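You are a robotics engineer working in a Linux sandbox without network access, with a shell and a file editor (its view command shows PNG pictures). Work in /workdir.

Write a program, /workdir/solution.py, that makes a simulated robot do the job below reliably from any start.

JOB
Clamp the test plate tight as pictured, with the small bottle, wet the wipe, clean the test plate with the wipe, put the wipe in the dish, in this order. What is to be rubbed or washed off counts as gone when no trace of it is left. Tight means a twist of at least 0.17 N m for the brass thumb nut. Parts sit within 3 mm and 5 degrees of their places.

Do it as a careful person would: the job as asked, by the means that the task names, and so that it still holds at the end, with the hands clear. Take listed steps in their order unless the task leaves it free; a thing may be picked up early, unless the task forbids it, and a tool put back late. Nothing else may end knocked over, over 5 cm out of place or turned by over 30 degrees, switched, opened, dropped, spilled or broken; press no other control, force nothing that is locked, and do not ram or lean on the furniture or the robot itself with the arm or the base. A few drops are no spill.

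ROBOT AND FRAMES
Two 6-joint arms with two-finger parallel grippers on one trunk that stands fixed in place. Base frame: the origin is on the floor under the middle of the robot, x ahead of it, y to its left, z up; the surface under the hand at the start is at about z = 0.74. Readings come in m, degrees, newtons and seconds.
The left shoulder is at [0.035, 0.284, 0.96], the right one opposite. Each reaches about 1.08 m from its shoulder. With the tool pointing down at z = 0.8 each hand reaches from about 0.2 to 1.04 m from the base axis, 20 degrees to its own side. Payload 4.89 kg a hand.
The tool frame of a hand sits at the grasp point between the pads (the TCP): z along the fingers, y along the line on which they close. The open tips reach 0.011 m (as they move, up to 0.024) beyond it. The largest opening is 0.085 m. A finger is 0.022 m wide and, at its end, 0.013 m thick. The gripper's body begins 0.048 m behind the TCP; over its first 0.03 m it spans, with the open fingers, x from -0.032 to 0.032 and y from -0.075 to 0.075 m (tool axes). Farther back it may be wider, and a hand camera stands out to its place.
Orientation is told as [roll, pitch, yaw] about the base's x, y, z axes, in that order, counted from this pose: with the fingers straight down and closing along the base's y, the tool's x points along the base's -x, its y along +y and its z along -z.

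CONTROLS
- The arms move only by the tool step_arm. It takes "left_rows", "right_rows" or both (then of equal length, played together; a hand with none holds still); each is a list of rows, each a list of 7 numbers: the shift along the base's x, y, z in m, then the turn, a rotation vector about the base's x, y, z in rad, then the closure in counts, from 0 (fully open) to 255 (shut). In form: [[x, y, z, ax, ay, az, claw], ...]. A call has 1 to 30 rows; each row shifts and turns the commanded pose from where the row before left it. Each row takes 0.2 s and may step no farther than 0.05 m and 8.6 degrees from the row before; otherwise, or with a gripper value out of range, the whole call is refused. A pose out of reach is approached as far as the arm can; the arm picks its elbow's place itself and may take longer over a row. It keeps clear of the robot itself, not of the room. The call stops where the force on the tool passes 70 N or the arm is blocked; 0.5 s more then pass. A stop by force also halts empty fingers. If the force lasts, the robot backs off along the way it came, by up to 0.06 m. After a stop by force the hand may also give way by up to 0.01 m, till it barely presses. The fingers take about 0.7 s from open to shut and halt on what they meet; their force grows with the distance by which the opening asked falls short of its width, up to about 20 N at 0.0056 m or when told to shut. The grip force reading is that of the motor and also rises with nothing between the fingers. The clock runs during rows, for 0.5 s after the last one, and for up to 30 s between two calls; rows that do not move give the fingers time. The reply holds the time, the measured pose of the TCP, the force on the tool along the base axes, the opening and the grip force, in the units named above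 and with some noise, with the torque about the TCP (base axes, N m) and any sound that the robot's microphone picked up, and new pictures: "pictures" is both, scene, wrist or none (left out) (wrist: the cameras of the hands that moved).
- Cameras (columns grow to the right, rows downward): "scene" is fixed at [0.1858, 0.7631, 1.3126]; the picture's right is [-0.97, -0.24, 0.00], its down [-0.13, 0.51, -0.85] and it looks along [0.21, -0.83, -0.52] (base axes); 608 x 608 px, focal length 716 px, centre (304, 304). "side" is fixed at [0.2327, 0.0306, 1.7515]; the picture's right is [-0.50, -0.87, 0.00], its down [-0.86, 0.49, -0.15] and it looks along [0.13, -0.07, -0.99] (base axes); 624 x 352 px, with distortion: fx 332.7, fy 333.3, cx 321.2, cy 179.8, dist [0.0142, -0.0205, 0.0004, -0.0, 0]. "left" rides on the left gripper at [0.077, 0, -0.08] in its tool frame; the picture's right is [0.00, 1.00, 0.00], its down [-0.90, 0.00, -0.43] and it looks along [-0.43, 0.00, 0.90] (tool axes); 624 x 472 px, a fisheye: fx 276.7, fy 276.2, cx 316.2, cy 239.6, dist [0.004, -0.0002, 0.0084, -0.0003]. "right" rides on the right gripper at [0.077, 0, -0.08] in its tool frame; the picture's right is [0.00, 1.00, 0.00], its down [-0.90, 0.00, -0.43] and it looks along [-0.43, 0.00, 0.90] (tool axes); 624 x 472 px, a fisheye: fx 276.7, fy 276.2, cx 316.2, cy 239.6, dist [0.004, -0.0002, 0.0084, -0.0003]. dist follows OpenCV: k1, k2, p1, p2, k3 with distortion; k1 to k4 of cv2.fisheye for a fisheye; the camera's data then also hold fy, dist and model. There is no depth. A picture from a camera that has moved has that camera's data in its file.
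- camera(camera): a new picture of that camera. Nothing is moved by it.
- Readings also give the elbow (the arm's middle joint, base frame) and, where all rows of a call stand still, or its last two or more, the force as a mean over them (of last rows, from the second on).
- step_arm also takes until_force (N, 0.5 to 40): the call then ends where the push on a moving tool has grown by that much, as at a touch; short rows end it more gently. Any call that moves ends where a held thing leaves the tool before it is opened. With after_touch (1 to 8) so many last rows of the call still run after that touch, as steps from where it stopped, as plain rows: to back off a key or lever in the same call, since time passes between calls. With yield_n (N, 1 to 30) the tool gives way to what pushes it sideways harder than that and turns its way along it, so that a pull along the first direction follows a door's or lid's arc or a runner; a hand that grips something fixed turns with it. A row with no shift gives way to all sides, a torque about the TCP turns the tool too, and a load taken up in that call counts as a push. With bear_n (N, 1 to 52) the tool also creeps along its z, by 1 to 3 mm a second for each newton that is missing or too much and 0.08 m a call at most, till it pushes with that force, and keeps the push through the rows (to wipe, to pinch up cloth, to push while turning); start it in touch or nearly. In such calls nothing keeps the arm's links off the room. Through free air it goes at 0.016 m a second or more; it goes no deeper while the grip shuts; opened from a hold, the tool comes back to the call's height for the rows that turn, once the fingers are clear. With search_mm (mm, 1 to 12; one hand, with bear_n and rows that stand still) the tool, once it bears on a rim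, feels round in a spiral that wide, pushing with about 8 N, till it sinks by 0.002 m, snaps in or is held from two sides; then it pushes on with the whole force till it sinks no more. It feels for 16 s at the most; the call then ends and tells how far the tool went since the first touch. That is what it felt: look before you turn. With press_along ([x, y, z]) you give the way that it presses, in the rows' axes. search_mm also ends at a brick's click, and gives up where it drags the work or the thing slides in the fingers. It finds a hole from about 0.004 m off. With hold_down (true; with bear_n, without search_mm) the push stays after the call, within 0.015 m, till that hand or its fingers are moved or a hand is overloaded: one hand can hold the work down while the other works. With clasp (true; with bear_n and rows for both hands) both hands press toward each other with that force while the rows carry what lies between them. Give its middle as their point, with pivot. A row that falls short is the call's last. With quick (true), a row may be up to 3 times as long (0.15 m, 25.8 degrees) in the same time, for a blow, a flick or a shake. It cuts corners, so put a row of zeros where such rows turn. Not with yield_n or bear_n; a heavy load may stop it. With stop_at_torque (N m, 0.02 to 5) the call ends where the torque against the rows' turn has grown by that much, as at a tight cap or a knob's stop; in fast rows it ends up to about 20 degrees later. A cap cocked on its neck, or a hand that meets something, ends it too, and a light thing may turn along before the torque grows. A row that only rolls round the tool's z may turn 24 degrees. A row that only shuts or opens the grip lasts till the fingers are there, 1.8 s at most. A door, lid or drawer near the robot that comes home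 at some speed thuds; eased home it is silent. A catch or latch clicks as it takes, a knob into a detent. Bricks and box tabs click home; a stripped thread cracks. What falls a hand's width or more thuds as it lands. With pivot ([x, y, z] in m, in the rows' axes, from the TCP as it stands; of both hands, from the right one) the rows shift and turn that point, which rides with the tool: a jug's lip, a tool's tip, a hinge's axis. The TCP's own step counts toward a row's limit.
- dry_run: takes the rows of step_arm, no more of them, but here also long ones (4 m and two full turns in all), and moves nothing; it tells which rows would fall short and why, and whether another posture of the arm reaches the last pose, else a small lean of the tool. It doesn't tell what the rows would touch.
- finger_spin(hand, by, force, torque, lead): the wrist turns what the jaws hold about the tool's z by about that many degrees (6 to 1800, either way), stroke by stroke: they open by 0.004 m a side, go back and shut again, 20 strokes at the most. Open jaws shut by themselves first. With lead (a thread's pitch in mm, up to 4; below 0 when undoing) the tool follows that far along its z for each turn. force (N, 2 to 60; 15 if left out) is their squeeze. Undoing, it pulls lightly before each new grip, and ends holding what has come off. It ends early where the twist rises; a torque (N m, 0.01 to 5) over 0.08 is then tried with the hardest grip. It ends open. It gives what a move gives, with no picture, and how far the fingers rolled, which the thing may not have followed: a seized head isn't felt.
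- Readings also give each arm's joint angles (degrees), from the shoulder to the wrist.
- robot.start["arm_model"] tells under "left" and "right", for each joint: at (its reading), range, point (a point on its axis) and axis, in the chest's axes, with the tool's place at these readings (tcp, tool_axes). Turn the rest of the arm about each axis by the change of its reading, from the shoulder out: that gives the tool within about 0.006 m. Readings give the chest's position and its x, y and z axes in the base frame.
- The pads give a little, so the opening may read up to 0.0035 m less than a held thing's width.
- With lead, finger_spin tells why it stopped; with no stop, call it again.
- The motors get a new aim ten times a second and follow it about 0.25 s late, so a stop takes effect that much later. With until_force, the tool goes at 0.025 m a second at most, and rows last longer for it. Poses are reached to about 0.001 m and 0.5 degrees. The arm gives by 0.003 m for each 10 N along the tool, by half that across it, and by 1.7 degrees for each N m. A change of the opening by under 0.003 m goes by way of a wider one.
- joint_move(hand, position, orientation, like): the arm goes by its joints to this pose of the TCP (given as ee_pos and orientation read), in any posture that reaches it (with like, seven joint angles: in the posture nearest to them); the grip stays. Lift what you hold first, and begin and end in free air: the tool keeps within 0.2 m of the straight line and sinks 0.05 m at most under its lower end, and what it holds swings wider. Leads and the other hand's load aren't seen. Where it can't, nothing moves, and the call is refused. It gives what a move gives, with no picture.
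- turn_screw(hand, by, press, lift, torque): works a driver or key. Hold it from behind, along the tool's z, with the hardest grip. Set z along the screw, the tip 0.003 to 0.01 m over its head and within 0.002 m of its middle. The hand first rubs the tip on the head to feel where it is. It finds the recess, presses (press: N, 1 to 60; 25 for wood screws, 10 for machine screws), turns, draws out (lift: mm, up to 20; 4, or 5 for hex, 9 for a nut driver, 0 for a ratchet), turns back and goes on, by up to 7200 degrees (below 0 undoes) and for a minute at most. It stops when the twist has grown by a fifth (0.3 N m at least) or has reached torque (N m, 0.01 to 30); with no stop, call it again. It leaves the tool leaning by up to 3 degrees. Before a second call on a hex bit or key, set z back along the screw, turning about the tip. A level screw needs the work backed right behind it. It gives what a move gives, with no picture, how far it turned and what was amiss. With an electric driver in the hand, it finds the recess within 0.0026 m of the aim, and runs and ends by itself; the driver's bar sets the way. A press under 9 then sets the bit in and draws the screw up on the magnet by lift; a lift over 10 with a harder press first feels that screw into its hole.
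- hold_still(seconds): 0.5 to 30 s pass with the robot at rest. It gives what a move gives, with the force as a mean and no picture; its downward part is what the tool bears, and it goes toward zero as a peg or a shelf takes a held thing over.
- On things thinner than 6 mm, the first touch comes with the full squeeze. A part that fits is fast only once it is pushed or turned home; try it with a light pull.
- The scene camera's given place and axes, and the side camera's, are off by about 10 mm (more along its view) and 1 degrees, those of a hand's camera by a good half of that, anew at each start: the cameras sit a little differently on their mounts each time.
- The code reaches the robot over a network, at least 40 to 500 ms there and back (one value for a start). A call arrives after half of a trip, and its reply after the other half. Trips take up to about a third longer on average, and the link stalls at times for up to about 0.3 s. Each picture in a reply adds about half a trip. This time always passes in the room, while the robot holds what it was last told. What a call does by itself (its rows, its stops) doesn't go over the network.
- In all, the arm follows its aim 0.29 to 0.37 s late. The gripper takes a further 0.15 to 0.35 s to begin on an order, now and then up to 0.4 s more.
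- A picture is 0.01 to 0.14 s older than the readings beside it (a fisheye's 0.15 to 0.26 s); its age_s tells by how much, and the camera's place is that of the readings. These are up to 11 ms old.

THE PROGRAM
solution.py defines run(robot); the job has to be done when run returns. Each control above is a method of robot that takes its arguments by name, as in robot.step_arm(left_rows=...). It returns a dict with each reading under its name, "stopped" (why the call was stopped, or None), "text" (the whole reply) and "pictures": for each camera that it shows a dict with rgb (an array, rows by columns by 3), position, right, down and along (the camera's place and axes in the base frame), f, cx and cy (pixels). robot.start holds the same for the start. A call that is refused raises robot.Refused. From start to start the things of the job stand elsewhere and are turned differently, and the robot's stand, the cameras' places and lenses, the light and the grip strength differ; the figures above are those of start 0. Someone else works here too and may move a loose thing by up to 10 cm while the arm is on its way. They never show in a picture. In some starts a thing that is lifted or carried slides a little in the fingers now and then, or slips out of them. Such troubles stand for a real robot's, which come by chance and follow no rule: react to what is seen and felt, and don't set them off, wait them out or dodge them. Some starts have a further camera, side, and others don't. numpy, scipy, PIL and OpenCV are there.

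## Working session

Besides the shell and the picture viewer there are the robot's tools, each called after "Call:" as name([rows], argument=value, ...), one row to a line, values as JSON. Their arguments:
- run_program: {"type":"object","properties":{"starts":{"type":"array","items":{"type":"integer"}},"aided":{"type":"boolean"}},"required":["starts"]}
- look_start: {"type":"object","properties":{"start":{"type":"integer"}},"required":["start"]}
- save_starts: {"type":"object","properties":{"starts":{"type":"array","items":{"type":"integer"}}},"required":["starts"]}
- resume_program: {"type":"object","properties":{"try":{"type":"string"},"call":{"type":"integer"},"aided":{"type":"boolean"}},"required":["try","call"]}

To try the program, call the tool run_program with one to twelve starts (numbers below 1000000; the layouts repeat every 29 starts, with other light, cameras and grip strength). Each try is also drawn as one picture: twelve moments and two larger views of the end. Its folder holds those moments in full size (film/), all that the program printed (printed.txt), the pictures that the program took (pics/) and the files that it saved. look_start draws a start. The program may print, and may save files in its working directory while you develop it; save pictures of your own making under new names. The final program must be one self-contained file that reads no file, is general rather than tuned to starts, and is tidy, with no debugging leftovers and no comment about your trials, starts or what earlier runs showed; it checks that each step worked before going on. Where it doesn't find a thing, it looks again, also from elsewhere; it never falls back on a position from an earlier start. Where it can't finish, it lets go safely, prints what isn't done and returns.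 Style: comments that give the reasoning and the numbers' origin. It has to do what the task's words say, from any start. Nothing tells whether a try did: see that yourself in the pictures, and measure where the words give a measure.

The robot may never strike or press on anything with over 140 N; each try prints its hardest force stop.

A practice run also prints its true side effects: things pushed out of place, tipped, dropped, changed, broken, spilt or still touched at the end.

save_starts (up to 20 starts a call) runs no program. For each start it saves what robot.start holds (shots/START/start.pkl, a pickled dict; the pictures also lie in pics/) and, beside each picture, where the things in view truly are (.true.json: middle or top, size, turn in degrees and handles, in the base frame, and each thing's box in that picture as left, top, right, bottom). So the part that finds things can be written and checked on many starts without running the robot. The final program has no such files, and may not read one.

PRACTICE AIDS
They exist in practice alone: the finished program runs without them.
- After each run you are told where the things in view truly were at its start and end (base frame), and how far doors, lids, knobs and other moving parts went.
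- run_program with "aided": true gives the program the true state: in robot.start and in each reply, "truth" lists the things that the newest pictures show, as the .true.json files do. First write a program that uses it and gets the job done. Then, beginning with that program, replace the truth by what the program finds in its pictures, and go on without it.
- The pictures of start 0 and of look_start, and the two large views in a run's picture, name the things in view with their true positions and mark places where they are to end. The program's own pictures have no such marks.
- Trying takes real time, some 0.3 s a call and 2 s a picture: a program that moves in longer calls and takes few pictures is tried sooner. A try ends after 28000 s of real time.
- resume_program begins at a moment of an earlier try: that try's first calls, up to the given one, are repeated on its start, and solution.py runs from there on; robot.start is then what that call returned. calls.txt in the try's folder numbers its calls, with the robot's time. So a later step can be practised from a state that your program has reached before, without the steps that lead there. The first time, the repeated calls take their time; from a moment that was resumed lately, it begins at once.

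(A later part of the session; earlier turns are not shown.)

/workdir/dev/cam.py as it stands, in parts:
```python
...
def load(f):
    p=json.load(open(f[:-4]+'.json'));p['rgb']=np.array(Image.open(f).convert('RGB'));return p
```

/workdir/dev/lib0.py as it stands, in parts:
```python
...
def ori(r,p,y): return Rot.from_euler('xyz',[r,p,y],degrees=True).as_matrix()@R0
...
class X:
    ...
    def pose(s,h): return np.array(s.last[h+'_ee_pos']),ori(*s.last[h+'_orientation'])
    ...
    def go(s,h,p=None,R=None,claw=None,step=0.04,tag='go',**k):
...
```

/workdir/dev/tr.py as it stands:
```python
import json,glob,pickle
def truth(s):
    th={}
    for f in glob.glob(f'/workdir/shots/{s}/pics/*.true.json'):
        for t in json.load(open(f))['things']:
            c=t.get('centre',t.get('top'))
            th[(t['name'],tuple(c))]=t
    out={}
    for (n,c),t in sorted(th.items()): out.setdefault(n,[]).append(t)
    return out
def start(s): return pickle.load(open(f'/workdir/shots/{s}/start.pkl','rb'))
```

Call:
run_program(starts=[11,0], aided=true)

```text
start 11: the program ran to its end; ended at 66 s after 22 calls; force stops 0; side effects: none; picture: runs/026_start11/film.png
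truly, at the start (base frame, m): test plate middle [0.316, 0.091, 0.749], turned 70.0 degrees; head clamp bar middle [0.458, 0.223, 0.746], turned -86.0 degrees; tail clamp bar middle [0.507, 0.195, 0.747], turned -90.0 degrees; brass thumb nut middle [0.59, 0.119, 0.747], turned 34.0 degrees; brass thumb nut middle [0.495, -0.004, 0.747], turned -127.0 degrees; small bottle middle [0.431, -0.258, 0.813], turned 55.0 degrees; wipe middle [0.302, -0.26, 0.743]; waste top [0.547, -0.161, 0.744], turned -91.0 degrees; small bottle cap middle [0.431, -0.258, 0.88], turned 55.0 degrees; small bottle flip lid middle [0.406, -0.241, 0.902], turned to 130.0 degrees (shut 0.0, open 140.0); scrap tray middle [0.402, 0.455, 0.757], turned -90.0 degrees; dish middle [0.547, -0.161, 0.751], turned -91.0 degrees; keeper cap middle [0.402, 0.59, 0.874], turned -90.0 degrees; leaflet middle [0.753, -0.033, 0.873], turned -84.0 degrees
truly, at the end (base frame, m): test plate middle [0.316, 0.097, 0.749], turned 72.0 degrees; head clamp bar middle [0.458, 0.223, 0.746], turned -86.0 degrees; tail clamp bar middle [0.507, 0.195, 0.747], turned -90.0 degrees; brass thumb nut middle [0.59, 0.119, 0.747], turned 34.0 degrees; brass thumb nut middle [0.495, -0.004, 0.747], turned -127.0 degrees; small bottle middle [0.431, -0.258, 0.813], turned 55.0 degrees; wipe middle [0.302, -0.26, 0.743]; waste top [0.547, -0.161, 0.744], turned -91.0 degrees; small bottle cap middle [0.431, -0.258, 0.88], turned 55.0 degrees; small bottle flip lid middle [0.406, -0.241, 0.902], turned to 130.0 degrees (shut 0.0, open 140.0); scrap tray middle [0.402, 0.455, 0.757], turned -90.0 degrees; dish middle [0.547, -0.161, 0.751], turned -91.0 degrees; keeper cap middle [0.402, 0.59, 0.874], turned -90.0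 degrees
truly, parts that move: small bottle flip lid turns from 0 (shut) to 140 (open) degrees: 130 at the start, 130 to 130 on the way, 130 at the end
{'name': 'test plate', 'centre': [0.316, 0.091, 0.749], 'size': [0.2, 0.15, 0.018], 'yaw': 70.0, 'tilt': 0, 'foot_top_z': [0.739, 0.758]}
down t 7.8 [0.3457, 0.115, 0.7642] [0.2, 0.0, 89.8] F [0.7, -0.1, -0.1] T [0.04, 0.01, 0.01] op 0.0 32.3 stop stopped in row 1 (left hand): the force on the tool changed by as much as was asked; the commanded pose now lies on the row's line, as far along as the tool got []
drag20 t 14.6 [0.3465, 0.1211, 0.7641] [-0.1, 0.6, 89.7] F [-2.6, -7.4, 21.5] T [-0.12, 0.04, 0.03] op 0.0 29.7 stop  []
    ([0.316, 0.091, 0.749], 70.0, [0.739, 0.758])
drag20 t 21.5 [0.3469, 0.1303, 0.764] [-0.2, 0.6, 89.7] F [-0.7, -7.9, 19.1] T [-0.07, 0.03, -0.02] op 0.0 29.9 stop  []
    ([0.316, 0.092, 0.749], 70.0, [0.739, 0.758])
drag40 t 28.5 [0.3475, 0.1344, 0.7639] [-0.4, 1.0, 89.7] F [-3.7, -20.2, 39.5] T [-0.13, 0.13, 0.03] op 0.0 30.2 stop  []
    ([0.316, 0.093, 0.749], 70.0, [0.739, 0.758])
drag40 t 35.5 [0.3484, 0.1439, 0.7641] [-0.5, 1.0, 89.7] F [-1.5, -21.6, 39.9] T [-0.15, 0.06, 0.02] op 0.0 29.6 stop  []
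    ([0.316, 0.094, 0.749], 71.0, [0.739, 0.758])
drag40 t 42.5 [0.3486, 0.1528, 0.764] [-0.4, 1.1, 89.7] F [-0.1, -20.3, 37.1] T [-0.22, 0.03, 0.05] op 0.0 30.0 stop  []
    ([0.316, 0.094, 0.749], 71.0, [0.739, 0.758])
drag50 t 49.5 [0.3489, 0.16, 0.764] [-0.6, 1.2, 89.7] F [-3.3, -27.5, 51.7] T [-0.19, 0.13, 0.08] op 0.0 30.2 stop  []
    ([0.316, 0.095, 0.749], 71.0, [0.739, 0.758])
drag50 t 56.5 [0.349, 0.1691, 0.7641] [-0.7, 1.2, 89.7] F [-1.5, -27.0, 51.1] T [-0.14, 0.08, 0.04] op 0.0 29.6 stop  []
    ([0.316, 0.096, 0.749], 71.0, [0.739, 0.758])
drag50 t 63.4 [0.3491, 0.1783, 0.7638] [-0.6, 1.1, 89.7] F [-1.8, -25.7, 52.7] T [-0.11, 0.1, 0.04] op 0.0 29.5 stop  []
    ([0.316, 0.097, 0.749], 72.0, [0.739, 0.758])
up t 65.6 [0.3453, 0.1879, 0.795] [-0.1, 0.0, 89.7] F [-0.1, -0.8, 0.6] T [-0.02, 0.0, -0.01] op 0.0 32.2 stop  []
    ([0.316, 0.097, 0.749], 72.0, [0.739, 0.758])

start 0: the program ran to its end; ended at 70 s after 22 calls; force stops 0; side effects: none; picture: runs/026_start0/film.png
truly, at the start (base frame, m): test plate middle [0.33, 0.16, 0.749], turned 85.0 degrees; head clamp bar middle [0.458, 0.247, 0.746], turned 83.0 degrees; tail clamp bar middle [0.585, 0.179, 0.747], turned 88.0 degrees; brass thumb nut middle [0.523, -0.235, 0.747], turned -43.0 degrees; brass thumb nut middle [0.567, 0.025, 0.747], turned -173.0 degrees; small bottle middle [0.377, -0.248, 0.813], turned -88.0 degrees; wipe middle [0.302, -0.26, 0.743]; waste top [0.534, -0.129, 0.744], turned -86.0 degrees; small bottle flip lid middle [0.408, -0.247, 0.902], turned to 130.0 degrees (shut 0.0, open 140.0); small bottle cap middle [0.377, -0.248, 0.88], turned -88.0 degrees; dish middle [0.534, -0.129, 0.751], turned -86.0 degrees; leaflet middle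 [0.74, -0.086, 0.873], turned -89.0 degrees; scrap tray middle [0.402, 0.455, 0.757], turned -90.0 degrees
truly, at the end (base frame, m): test plate middle [0.328, 0.168, 0.749], turned 88.0 degrees; head clamp bar middle [0.458, 0.247, 0.746], turned 83.0 degrees; tail clamp bar middle [0.585, 0.179, 0.747], turned 88.0 degrees; brass thumb nut middle [0.523, -0.235, 0.747], turned -43.0 degrees; brass thumb nut middle [0.567, 0.025, 0.747], turned -173.0 degrees; small bottle middle [0.377, -0.248, 0.813], turned -88.0 degrees; wipe middle [0.302, -0.26, 0.743]; waste top [0.534, -0.129, 0.744], turned -86.0 degrees; small bottle flip lid middle [0.408, -0.247, 0.902], turned to 130.0 degrees (shut 0.0, open 140.0); small bottle cap middle [0.377, -0.248, 0.88], turned -88.0 degrees; scrap tray middle [0.402, 0.455, 0.757], turned -90.0 degrees; dish middle [0.534, -0.129, 0.751], turned -86.0 degrees; keeper cap middle [0.402, 0.59, 0.874], turned -90.0 degrees
truly, parts that move: small bottle flip lid turns from 0 (shut) to 140 (open) degrees: 130 at the start, 130 to 130 on the way, 130 at the end
{'name': 'test plate', 'centre': [0.33, 0.16, 0.749], 'size': [0.2, 0.15, 0.018], 'yaw': 85.0, 'tilt': 0, 'foot_top_z': [0.74, 0.758]}
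down t 8.2 [0.344, 0.1138, 0.7644] [0.0, 0.1, 89.9] F [-0.8, -0.2, 1.3] T [-0.01, 0.0, -0.02] op 0.0001 10.3 stop stopped in row 1 (left hand): the force on the tool changed by as much as was asked; the commanded pose now lies on the row's line, as far along as the tool got []
drag20 t 15.2 [0.345, 0.1193, 0.764] [-0.3, 0.6, 89.9] F [-0.9, -9.6, 19.4] T [-0.1, 0.04, 0.0] op 0.0001 10.2 stop  []
    ([0.33, 0.161, 0.749], 85.0, [0.739, 0.758])
drag20 t 22.6 [0.3455, 0.129, 0.764] [-0.3, 0.7, 89.9] F [-0.9, -8.7, 18.9] T [-0.11, 0.04, 0.01] op 0.0001 9.7 stop  []
    ([0.33, 0.162, 0.749], 86.0, [0.739, 0.758])
drag40 t 29.9 [0.346, 0.1341, 0.7639] [-0.5, 1.0, 89.9] F [-1.5, -20.6, 38.9] T [-0.14, 0.08, 0.04] op 0.0001 10.1 stop  []
    ([0.33, 0.162, 0.749], 86.0, [0.739, 0.758])
drag40 t 37.3 [0.3468, 0.143, 0.764] [-0.5, 1.0, 89.9] F [-2.4, -20.3, 39.9] T [-0.13, 0.12, 0.02] op 0.0001 10.3 stop  []
    ([0.329, 0.163, 0.749], 86.0, [0.739, 0.758])
drag40 t 44.7 [0.3468, 0.1517, 0.764] [-0.7, 1.0, 89.9] F [-1.3, -19.6, 39.9] T [-0.12, 0.12, 0.05] op 0.0001 9.8 stop  []
    ([0.329, 0.164, 0.749], 87.0, [0.739, 0.758])
drag50 t 52.1 [0.3474, 0.1591, 0.7641] [-0.8, 1.2, 89.9] F [-1.7, -26.1, 50.0] T [-0.14, 0.14, 0.04] op 0.0001 10.2 stop  []
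    ([0.329, 0.166, 0.749], 87.0, [0.739, 0.758])
drag50 t 59.5 [0.3473, 0.1682, 0.764] [-0.8, 1.2, 89.9] F [-1.7, -26.2, 50.6] T [-0.09, 0.08, 0.07] op 0.0001 10.0 stop  []
    ([0.328, 0.167, 0.749], 88.0, [0.739, 0.758])
drag50 t 66.9 [0.3473, 0.1776, 0.764] [-0.8, 1.1, 89.9] F [-1.3, -24.9, 49.5] T [-0.15, 0.1, 0.07] op 0.0001 10.5 stop  []
    ([0.328, 0.168, 0.749], 88.0, [0.739, 0.758])
up t 69.5 [0.3438, 0.1864, 0.7958] [0.0, 0.1, 89.9] F [0.0, 0.2, 0.5] T [0.02, 0.0, 0.01] op 0.0001 15.7 stop  []
    ([0.328, 0.168, 0.749], 88.0, [0.74, 0.758])
```

```bash
cd /workdir; cut -c1-220 runs/026_start11/printed.txt;  cut -c1-220 runs/026_start0/printed.txt
```

```text
{'name': 'test plate', 'centre': [0.316, 0.091, 0.749], 'size': [0.2, 0.15, 0.018], 'yaw': 70.0, 'tilt': 0, 'foot_top_z': [0.739, 0.758]}
down t 7.8 [0.3457, 0.115, 0.7642] [0.2, 0.0, 89.8] F [0.7, -0.1, -0.1] T [0.04, 0.01, 0.01] op 0.0 32.3 stop stopped in row 1 (left hand): the force on the tool changed by as much as was asked; the commanded pose now li
drag20 t 14.6 [0.3465, 0.1211, 0.7641] [-0.1, 0.6, 89.7] F [-2.6, -7.4, 21.5] T [-0.12, 0.04, 0.03] op 0.0 29.7 stop  []
    ([0.316, 0.091, 0.749], 70.0, [0.739, 0.758])
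drag20 t 21.5 [0.3469, 0.1303, 0.764] [-0.2, 0.6, 89.7] F [-0.7, -7.9, 19.1] T [-0.07, 0.03, -0.02] op 0.0 29.9 stop  []
    ([0.316, 0.092, 0.749], 70.0, [0.739, 0.758])
drag40 t 28.5 [0.3475, 0.1344, 0.7639] [-0.4, 1.0, 89.7] F [-3.7, -20.2, 39.5] T [-0.13, 0.13, 0.03] op 0.0 30.2 stop  []
    ([0.316, 0.093, 0.749], 70.0, [0.739, 0.758])
drag40 t 35.5 [0.3484, 0.1439, 0.7641] [-0.5, 1.0, 89.7] F [-1.5, -21.6, 39.9] T [-0.15, 0.06, 0.02] op 0.0 29.6 stop  []
    ([0.316, 0.094, 0.749], 71.0, [0.739, 0.758])
drag40 t 42.5 [0.3486, 0.1528, 0.764] [-0.4, 1.1, 89.7] F [-0.1, -20.3, 37.1] T [-0.22, 0.03, 0.05] op 0.0 30.0 stop  []
    ([0.316, 0.094, 0.749], 71.0, [0.739, 0.758])
drag50 t 49.5 [0.3489, 0.16, 0.764] [-0.6, 1.2, 89.7] F [-3.3, -27.5, 51.7] T [-0.19, 0.13, 0.08] op 0.0 30.2 stop  []
    ([0.316, 0.095, 0.749], 71.0, [0.739, 0.758])
drag50 t 56.5 [0.349, 0.1691, 0.7641] [-0.7, 1.2, 89.7] F [-1.5, -27.0, 51.1] T [-0.14, 0.08, 0.04] op 0.0 29.6 stop  []
    ([0.316, 0.096, 0.749], 71.0, [0.739, 0.758])
drag50 t 63.4 [0.3491, 0.1783, 0.7638] [-0.6, 1.1, 89.7] F [-1.8, -25.7, 52.7] T [-0.11, 0.1, 0.04] op 0.0 29.5 stop  []
    ([0.316, 0.097, 0.749], 72.0, [0.739, 0.758])
up t 65.6 [0.3453, 0.1879, 0.795] [-0.1, 0.0, 89.7] F [-0.1, -0.8, 0.6] T [-0.02, 0.0, -0.01] op 0.0 32.2 stop  []
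    ([0.316, 0.097, 0.749], 72.0, [0.739, 0.758])
{'name': 'test plate', 'centre': [0.33, 0.16, 0.749], 'size': [0.2, 0.15, 0.018], 'yaw': 85.0, 'tilt': 0, 'foot_top_z': [0.74, 0.758]}
down t 8.2 [0.344, 0.1138, 0.7644] [0.0, 0.1, 89.9] F [-0.8, -0.2, 1.3] T [-0.01, 0.0, -0.02] op 0.0001 10.3 stop stopped in row 1 (left hand): the force on the tool changed by as much as was asked; the commanded pose no
drag20 t 15.2 [0.345, 0.1193, 0.764] [-0.3, 0.6, 89.9] F [-0.9, -9.6, 19.4] T [-0.1, 0.04, 0.0] op 0.0001 10.2 stop  []
    ([0.33, 0.161, 0.749], 85.0, [0.739, 0.758])
drag20 t 22.6 [0.3455, 0.129, 0.764] [-0.3, 0.7, 89.9] F [-0.9, -8.7, 18.9] T [-0.11, 0.04, 0.01] op 0.0001 9.7 stop  []
    ([0.33, 0.162, 0.749], 86.0, [0.739, 0.758])
drag40 t 29.9 [0.346, 0.1341, 0.7639] [-0.5, 1.0, 89.9] F [-1.5, -20.6, 38.9] T [-0.14, 0.08, 0.04] op 0.0001 10.1 stop  []
    ([0.33, 0.162, 0.749], 86.0, [0.739, 0.758])
drag40 t 37.3 [0.3468, 0.143, 0.764] [-0.5, 1.0, 89.9] F [-2.4, -20.3, 39.9] T [-0.13, 0.12, 0.02] op 0.0001 10.3 stop  []
    ([0.329, 0.163, 0.749], 86.0, [0.739, 0.758])
drag40 t 44.7 [0.3468, 0.1517, 0.764] [-0.7, 1.0, 89.9] F [-1.3, -19.6, 39.9] T [-0.12, 0.12, 0.05] op 0.0001 9.8 stop  []
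    ([0.329, 0.164, 0.749], 87.0, [0.739, 0.758])
drag50 t 52.1 [0.3474, 0.1591, 0.7641] [-0.8, 1.2, 89.9] F [-1.7, -26.1, 50.0] T [-0.14, 0.14, 0.04] op 0.0001 10.2 stop  []
    ([0.329, 0.166, 0.749], 87.0, [0.739, 0.758])
drag50 t 59.5 [0.3473, 0.1682, 0.764] [-0.8, 1.2, 89.9] F [-1.7, -26.2, 50.6] T [-0.09, 0.08, 0.07] op 0.0001 10.0 stop  []
    ([0.328, 0.167, 0.749], 88.0, [0.739, 0.758])
drag50 t 66.9 [0.3473, 0.1776, 0.764] [-0.8, 1.1, 89.9] F [-1.3, -24.9, 49.5] T [-0.15, 0.1, 0.07] op 0.0001 10.5 stop  []
    ([0.328, 0.168, 0.749], 88.0, [0.739, 0.758])
up t 69.5 [0.3438, 0.1864, 0.7958] [0.0, 0.1, 89.9] F [0.0, 0.2, 0.5] T [0.02, 0.0, 0.01] op 0.0001 15.7 stop  []
    ([0.328, 0.168, 0.749], 88.0, [0.74, 0.758])
```

```bash
cd /workdir; cat > dev/e16.py <<'EOF'
def run(robot):
    x=X(robot)
    o=robot.dry_run(right_rows=[[-.3,0,-.3,0,0,0,0],[-.2,0,0,0,0,0,0],[.3,0,0.1,0,0,3.0,0],[0,0,0,0,0,1.0,0]]); print(o)
    o=robot.dry_run(right_rows=[[-.1,0,-.1,0,0,0,0]]); print(o)
    o=robot.dry_run(right_rows=[[.6,0,-.1,0,0,0,0]]); print(o)
    x.go('left',[.42,.45,1.15]); x.go('right',[.5,-.3,1.0])
    rng=np.random.default_rng(0); out=[]
    p0,Rc=x.pose('right')
    for i in range(400):
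        a=rng.uniform(-.3,1.3); r=rng.uniform(.2,.5); p=np.array([.06+r*np.cos(a),-.42+r*np.sin(a),rng.uniform(.74,1.0)])
        R=ori(0,rng.choice([0,0,rng.uniform(-85,85)]),rng.uniform(-140,140))
        w=Rot.from_matrix(R@Rc.T).as_rotvec()
        try: o=robot.dry_run(right_rows=[[0,0,0,*map(float,w),0],[*map(float,p-p0),0,0,0,0]])
        except robot.Refused as e: print(e); continue
        out.append((p,R,o['text']))
    pickle.dump((robot.start['arm_model'],x.last['right_joint angles'],out),open('dry.pkl','wb'))
EOF
cat dev/lib0.py dev/e16.py > solution.py
```

```text
(no output)
```

Call:
run_program(starts=[3])

```text
start 3: the program ran to its end; ended at 35 s after 405 calls; force stops 0; side effects: none; picture: runs/027_start3/film.png
truly, at the start (base frame, m): test plate middle [0.346, 0.209, 0.749], turned -89.0 degrees; head clamp bar middle [0.461, 0.255, 0.746], turned -92.0 degrees; tail clamp bar middle [0.523, 0.138, 0.747], turned -85.0 degrees; brass thumb nut middle [0.391, -0.246, 0.747], turned -42.0 degrees; brass thumb nut middle [0.582, 0.122, 0.747], turned -120.0 degrees; small bottle middle [0.524, -0.283, 0.813], turned -145.0 degrees; wipe middle [0.302, -0.26, 0.743]; waste top [0.559, -0.142, 0.744], turned -110.0 degrees; small bottle flip lid middle [0.542, -0.309, 0.902], turned to 130.0 degrees (shut 0.0, open 140.0); small bottle cap middle [0.524, -0.283, 0.88], turned -145.0 degrees; keeper cap middle [0.402, 0.59, 0.874], turned -90.0 degrees; scrap tray middle [0.402, 0.455, 0.757], turned -90.0 degrees; dish middle [0.559, -0.142, 0.751], turned -110.0 degrees; leaflet middle [0.751, 0.035, 0.873], turned -91.0 degrees; leaflet middle [0.691, 0.695, 0.873], turned -90.0 degrees; gum pipe middle [0.402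, 0.695, 0.853], turned -90.0 degrees
truly, at the end (base frame, m): test plate middle [0.346, 0.209, 0.749], turned -89.0 degrees; head clamp bar middle [0.461, 0.255, 0.746], turned -92.0 degrees; tail clamp bar middle [0.523, 0.138, 0.747], turned -85.0 degrees; brass thumb nut middle [0.391, -0.246, 0.747], turned -42.0 degrees; brass thumb nut middle [0.582, 0.122, 0.747], turned -120.0 degrees; small bottle middle [0.524, -0.283, 0.813], turned -145.0 degrees; wipe middle [0.302, -0.26, 0.743]; waste top [0.559, -0.142, 0.744], turned -110.0 degrees; small bottle flip lid middle [0.542, -0.309, 0.902], turned to 130.0 degrees (shut 0.0, open 140.0); small bottle cap middle [0.524, -0.283, 0.88], turned -145.0 degrees; dish middle [0.559, -0.142, 0.751], turned -110.0 degrees; keeper cap middle [0.402, 0.59, 0.874], turned -90.0 degrees; gum pipe middle [0.402, 0.695, 0.853], turned -90.0 degrees; scrap tray middle [0.402, 0.455, 0.757], turned -90.0 degrees; steel roller middle [0.402, 0.695, 0.819], turned -90.0 degrees; new blue roller middle [0.402, 0.695, 0.786], turned -90.0 degrees
truly, parts that move: small bottle flip lid turns from 0 (shut) to 140 (open) degrees: 130 at the start, 130 to 130 on the way, 130 at the end
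{'stopped': None, 'text': "right hand would fall short: row 2, 3, 4 (row 2: the arm would meet the robot's body; short by 0.155 m and 0.0 degrees; another posture of the arm reaches the last pose)", 'right hand would fall short': "row 2, 3, 4 (row 2: the arm would meet the robot's body; short by 0.155 m and 0.0 degrees; another posture of the arm reaches the last pose)", 'pictures': {}}
{'stopped': None, 'text': 'every row is in reach', 'every row is in reach': '', 'pictures': {}}
{'stopped': None, 'text': 'right hand would fall short: row 1 (row 1: joint 3 at its end (1 is at the shoulder); short by 0.336 m and 0.0 degrees; no clear posture reaches the last pose from here)', 'right hand would fall short': 'row 1 (row 1: joint 3 at its end (1 is at the shoulder); short by 0.336 m and 0.0 degrees; no clear posture reaches the last pose from here)', 'pictures': {}}
```

```bash
cd /workdir; cut -c1-1200 runs/027_start3/printed.txt | head; tail -2 runs/027_start3/calls.txt
```

```text
{'stopped': None, 'text': "right hand would fall short: row 2, 3, 4 (row 2: the arm would meet the robot's body; short by 0.155 m and 0.0 degrees; another posture of the arm reaches the last pose)", 'right hand would fall short': "row 2, 3, 4 (row 2: the arm would meet the robot's body; short by 0.155 m and 0.0 degrees; another posture of the arm reaches the last pose)", 'pictures': {}}
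{'stopped': None, 'text': 'every row is in reach', 'every row is in reach': '', 'pictures': {}}
{'stopped': None, 'text': 'right hand would fall short: row 1 (row 1: joint 3 at its end (1 is at the shoulder); short by 0.336 m and 0.0 degrees; no clear posture reaches the last pose from here)', 'right hand would fall short': 'row 1 (row 1: joint 3 at its end (1 is at the shoulder); short by 0.336 m and 0.0 degrees; no clear posture reaches the last pose from here)', 'pictures': {}}
404 34.8 s dry_run
405 34.9 s dry_run
```

```bash
cd /workdir; cat > /tmp/t.py <<'EOF'
import sys,re,collections; sys.path.insert(0,'dev')
from tr import *; from kin import *
exec(open('dev/lib0.py').read())
st=start(3); k=Kin(st,'right')
am,j,out=pickle.load(open('runs/027_start3/dry.pkl','rb'))
q0=np.radians(np.array(j)[k.use])
def track(q,p,R,n=20):
    c,Rs,_,_=k.fk(q); w=Rot.from_matrix(R@Rs.T).as_rotvec()
    for i in range(1,n+1):
        q=k.ik(c+(p-c)*i/n,Rot.from_rotvec(w*i/n).as_matrix()@Rs,q)
        if q is None: return None
    return q
p0=k.fk(q0)[0]; res=[]
for p,R,t in out:
    m=re.search(r'\(row (\d): ([^;]*); short by ([\d.]+) m and ([\d.]+)',t)
    q=track(q0,p0,R)
    if q is None: continue
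    if m and m[1]=='1': res.append(('r1 '+m[2],q,p0,R)); continue
    if m:
        d=p-p0; p=p-d/np.linalg.norm(d)*float(m[3])
    q=track(q,p,R)
    if q is None: continue
    res.append((m[2] if m else 'ok',q,p,R))
print(collections.Counter(r[0] for r in res))
pickle.dump(res,open('/tmp/res.pkl','wb'))
for why in set(r[0] for r in res):
    print(why)
    rr=[r for r in res if r[0]==why]
    if why=='ok': rr=sorted(rr,key=lambda r:-r[1][2])[:12]
    for _,q,p,R in rr[:45]:
        P=k.fk(q)[2]; print('  ',np.degrees(q).round().astype(int),p.round(3),'r %.3f'%np.hypot(p[0]-.06,p[1]+.42),'tz',R[:,2].round(1),'w1',(P[3]-P[0]).round(2), 'rw3 %.3f z %.3f'%(np.hypot(*(P[5]-P[0])[:2]),P[5][2]))
EOF
python3 /tmp/t.py
```

```text
Counter({'ok': 327, "the arm would meet the robot's body": 70, 'joint 6 at its end (1 is at the shoulder)': 3})
joint 6 at its end (1 is at the shoulder)
   [ 47  -9 127 118  90 176] [ 0.219 -0.052  0.956] r 0.401 tz [ 0.  0. -1.] w1 [0.18 0.21 0.24] rw3 0.401 z 1.098
   [ 41 -28 141 113  90 176] [ 0.168 -0.147  0.938] r 0.293 tz [ 0.  0. -1.] w1 [0.12 0.11 0.22] rw3 0.293 z 1.080
   [ 29  43  84  44 105 178] [ 0.364 -0.17   0.91 ] r 0.393 tz [-0.7 -0.7 -0.1] w1 [0.53 0.3  0.08] rw3 0.534 z 0.929
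the arm would meet the robot's body
   [  11    6  157  163   90 -104] [ 0.285 -0.239  0.765] r 0.289 tz [ 0.  0. -1.] w1 [0.15 0.04 0.05] rw3 0.289 z 0.907
   [ -8 -17 157 185 103  13] [ 0.43  -0.392  0.965] r 0.371 tz [ 0.6 -0.3 -0.7] w1 [ 0.13 -0.01  0.1 ] rw3 0.289 z 1.064
   [ 14  13 131 131 169 -76] [ 0.483 -0.418  0.987] r 0.423 tz [ 0.2 -1.  -0.2] w1 [0.31 0.09 0.09] rw3 0.418 z 1.013
   [ 54  19 127 147  90 -55] [0.22  0.027 0.791] r 0.475 tz [ 0.  0. -1.] w1 [0.2  0.29 0.07] rw3 0.475 z 0.933
   [ -54  -33  152   52   31 -160] [ 0.357 -0.248  0.984] r 0.343 tz [ 0.4  0.9 -0.2] w1 [ 0.07 -0.08  0.17] rw3 0.242 z 1.013
   [ 77   0 133  73 145 155] [ 0.17  -0.223  0.962] r 0.226 tz [ 0.7 -0.7 -0.3] w1 [0.06 0.28 0.16] rw3 0.292 z 1.002
   [-26 -21 157 136  90 -41] [ 0.315 -0.396  0.831] r 0.256 tz [ 0.  0. -1.] w1 [ 0.11 -0.05  0.11] rw3 0.256 z 0.973
   [-37  -2 157 185  21 -59] [ 0.499 -0.298  1.   ] r 0.455 tz [ 0.7  0.6 -0.3] w1 [ 0.12 -0.08  0.07] rw3 0.341 z 1.044
   [ 38  -8 154 147  90 -50] [ 0.182 -0.155  0.812] r 0.292 tz [ 0.  0. -1.] w1 [0.12 0.1  0.09] rw3 0.292 z 0.954
   [-11  12 159 226 106  11] [ 0.466 -0.425  0.938] r 0.406 tz [ 0.7 -0.4 -0.6] w1 [ 0.15 -0.02  0.03] rw3 0.308 z 1.016
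   [  3 -10 158 199  87  -2] [ 0.44  -0.254  0.978] r 0.414 tz [ 0.8  0.1 -0.6] w1 [0.14 0.01 0.09] rw3 0.309 z 1.065
   [ 17 -15 157 142  90 -21] [ 0.24  -0.226  0.819] r 0.265 tz [ 0.  0. -1.] w1 [0.12 0.04 0.1 ] rw3 0.265 z 0.961
   [ -42  -57  154   90   60 -103] [ 0.311 -0.301  0.927] r 0.278 tz [ 0.3  0.4 -0.9] w1 [ 0.03 -0.02  0.19] rw3 0.221 z 1.049
   [ 53   0 155 162 107  69] [ 0.187 -0.148  0.811] r 0.301 tz [ 0.3 -0.1 -0.9] w1 [0.1  0.14 0.07] rw3 0.298 z 0.946
   [ -19   -9  157  149   90 -152] [ 0.331 -0.373  0.804] r 0.275 tz [ 0.  0. -1.] w1 [ 0.13 -0.04  0.09] rw3 0.275 z 0.946
   [-37 -32 158 126  90  29] [ 0.294 -0.428  0.849] r 0.234 tz [ 0.  0. -1.] w1 [ 0.08 -0.05  0.13] rw3 0.234 z 0.991
   [ 31  46 147 274 125   5] [ 0.432 -0.204  0.941] r 0.430 tz [ 1.  -0.1 -0.1] w1 [ 0.19  0.12 -0.09] rw3 0.325 z 0.959
   [-13   3 158 224  70 -10] [ 0.494 -0.297  0.996] r 0.451 tz [ 0.9  0.2 -0.4] w1 [ 0.15 -0.03  0.05] rw3 0.324 z 1.058
   [ 15  -5 157 152  90  35] [ 0.26  -0.226  0.794] r 0.278 tz [ 0.  0. -1.] w1 [0.14 0.04 0.08] rw3 0.279 z 0.936
   [ 12 -15 157 142  90  39] [ 0.258 -0.243  0.819] r 0.266 tz [ 0.  0. -1.] w1 [0.13 0.03 0.1 ] rw3 0.266 z 0.961
   [ 64  26 151 191 135  71] [ 0.247 -0.125  0.807] r 0.349 tz [ 0.7 -0.2 -0.7] w1 [ 0.09  0.19 -0.01] rw3 0.329 z 0.904
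   [-28 -31 158 162  50 -42] [ 0.447 -0.298  0.996] r 0.406 tz [ 0.7  0.4 -0.6] w1 [ 0.09 -0.04  0.13] rw3 0.298 z 1.085
   [ 29 -10 156 146  90 -68] [ 0.209 -0.183  0.813] r 0.280 tz [ 0.  0. -1.] w1 [0.12 0.08 0.09] rw3 0.280 z 0.955
   [ 31   0 155 155  90  90] [ 0.218 -0.167  0.788] r 0.298 tz [ 0.  0. -1.] w1 [0.14 0.09 0.07] rw3 0.298 z 0.930
   [-36 -39 141  68  57  39] [ 0.283 -0.251  0.985] r 0.280 tz [-0.1  0.7 -0.7] w1 [ 0.1  -0.06  0.25] rw3 0.242 z 1.082
   [ -2 -18 157 139  90  39] [ 0.287 -0.294  0.825] r 0.260 tz [ 0.  0. -1.] w1 [0.12 0.   0.11] rw3 0.260 z 0.967
   [ -24  -11  157  146   90 -113] [ 0.331 -0.393  0.809] r 0.273 tz [ 0.  0. -1.] w1 [ 0.13 -0.05  0.09] rw3 0.273 z 0.951
   [ 24  -4 157 153  90 -53] [ 0.231 -0.199  0.792] r 0.280 tz [ 0.  0. -1.] w1 [0.13 0.06 0.07] rw3 0.280 z 0.934
   [-13 -16 158 135  69  74] [ 0.306 -0.25   0.827] r 0.298 tz [-0.   0.4 -0.9] w1 [ 0.12 -0.02  0.1 ] rw3 0.274 z 0.959
   [-44 -20 157 138  90 -94] [ 0.312 -0.476  0.828] r 0.258 tz [ 0.  0. -1.] w1 [ 0.09 -0.08  0.11] rw3 0.258 z 0.970
   [-18  18 147 107  71  11] [ 0.21  -0.244  0.78 ] r 0.231 tz [-0.7  0.6 -0.5] w1 [ 0.22 -0.06  0.02] rw3 0.263 z 0.850
   [ 24   3 157 161  90 -60] [ 0.236 -0.194  0.772] r 0.287 tz [ 0.  0. -1.] w1 [0.14 0.07 0.05] rw3 0.287 z 0.914
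   [-54  -3 159 100  36  29] [ 0.371 -0.288  0.864] r 0.338 tz [ 0.4  0.9 -0.3] w1 [ 0.08 -0.11  0.07] rw3 0.258 z 0.911
   [ -7   2 158 222  78  -6] [ 0.482 -0.288  0.99 ] r 0.442 tz [ 0.9  0.1 -0.5] w1 [ 0.15 -0.01  0.06] rw3 0.320 z 1.057
   [ -52  -19  158  132   63 -105] [ 0.372 -0.42   0.842] r 0.312 tz [ 0.3  0.4 -0.9] w1 [ 0.08 -0.09  0.11] rw3 0.276 z 0.967
   [-56 -66 154 108  67 -47] [ 0.347 -0.436  0.968] r 0.287 tz [ 0.5 -0.  -0.9] w1 [0.01 0.   0.18] rw3 0.216 z 1.091
   [ 13 -25 157 132  90 -40] [ 0.234 -0.243  0.839] r 0.248 tz [ 0.  0. -1.] w1 [0.1  0.03 0.12] rw3 0.248 z 0.981
   [ 17 -23 158 134  90 -60] [ 0.225 -0.23   0.835] r 0.251 tz [ 0.  0. -1.] w1 [0.11 0.04 0.12] rw3 0.251 z 0.977
   [  8  31 159 241 126  26] [ 0.42  -0.378  0.894] r 0.363 tz [ 0.7 -0.5 -0.5] w1 [ 0.15  0.03 -0.02] rw3 0.284 z 0.966
   [-21 -14 157 144  90  51] [ 0.323 -0.376  0.814] r 0.267 tz [ 0.  0. -1.] w1 [ 0.13 -0.04  0.1 ] rw3 0.267 z 0.956
   [ 28  52 140 217 148  61] [ 0.447 -0.293  0.764] r 0.407 tz [ 0.6 -0.6 -0.5] w1 [ 0.22  0.13 -0.12] rw3 0.373 z 0.832
   [-17  53 154 211   6  94] [ 0.422 -0.141  0.85 ] r 0.457 tz [ 0.3  0.9 -0.1] w1 [ 0.16 -0.04 -0.09] rw3 0.350 z 0.865
   [-48 -26 156  54  21  14] [ 0.367 -0.223  0.974] r 0.365 tz [ 0.5  0.9 -0.1] w1 [ 0.08 -0.08  0.13] rw3 0.251 z 0.988
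   [  -1    1  157  183  111 -142] [ 0.399 -0.376  0.859] r 0.342 tz [ 0.4 -0.4 -0.8] w1 [0.15 0.01 0.06] rw3 0.299 z 0.979
   [ 26 -10 157 181 134  46] [ 0.36  -0.31   0.959] r 0.320 tz [ 0.7 -0.4 -0.6] w1 [0.12 0.07 0.09] rw3 0.269 z 1.045
ok
   [  -6  -41  158  106   76 -130] [ 0.201 -0.243  0.851] r 0.226 tz [-0.2  0.3 -1. ] w1 [ 0.07 -0.    0.14] rw3 0.216 z 0.986
   [ 36  19 158 247 124  12] [ 0.369 -0.197  0.99 ] r 0.381 tz [ 1.  -0.  -0.3] w1 [0.12 0.1  0.01] rw3 0.282 z 1.032
   [-41 -38 158 120  90  98] [ 0.284 -0.437  0.859] r 0.224 tz [ 0.  0. -1.] w1 [ 0.07 -0.05  0.14] rw3 0.225 z 1.001
   [-17 -32 157 125  90  17] [ 0.285 -0.349  0.851] r 0.236 tz [ 0.  0. -1.] w1 [ 0.09 -0.02  0.13] rw3 0.236 z 0.993
   [-21 -29 157 125  46  87] [ 0.353 -0.209  0.915] r 0.361 tz [ 0.2  0.7 -0.7] w1 [ 0.1  -0.03  0.13] rw3 0.285 z 1.016
   [ -12  -13  156  144   90 -141] [ 0.32  -0.337  0.817] r 0.273 tz [ 0.  0. -1.] w1 [ 0.14 -0.02  0.1 ] rw3 0.273 z 0.959
   [-40  10 156 166  90 -82] [ 0.351 -0.487  0.756] r 0.299 tz [ 0.  0. -1.] w1 [ 0.13 -0.1   0.04] rw3 0.299 z 0.898
   [-41  15 156 171  90 -71] [ 0.352 -0.496  0.74 ] r 0.302 tz [ 0.  0. -1.] w1 [ 0.13 -0.11  0.02] rw3 0.302 z 0.882
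   [-11 -13 156 143  90   5] [ 0.324 -0.336  0.82 ] r 0.277 tz [ 0.  0. -1.] w1 [ 0.14 -0.02  0.1 ] rw3 0.277 z 0.962
   [-36 -25 154 128  88  50] [ 0.319 -0.435  0.852] r 0.260 tz [-0.  0. -1.] w1 [ 0.1  -0.07  0.14] rw3 0.261 z 0.994
   [ 27 -35 154 119  90  37] [ 0.176 -0.21   0.874] r 0.240 tz [ 0.  0. -1.] w1 [0.08 0.05 0.16] rw3 0.240 z 1.016
   [-31 -46 154 108  90 -76] [ 0.271 -0.392  0.891] r 0.213 tz [ 0.  0. -1.] w1 [ 0.06 -0.03  0.17] rw3 0.213 z 1.033
```

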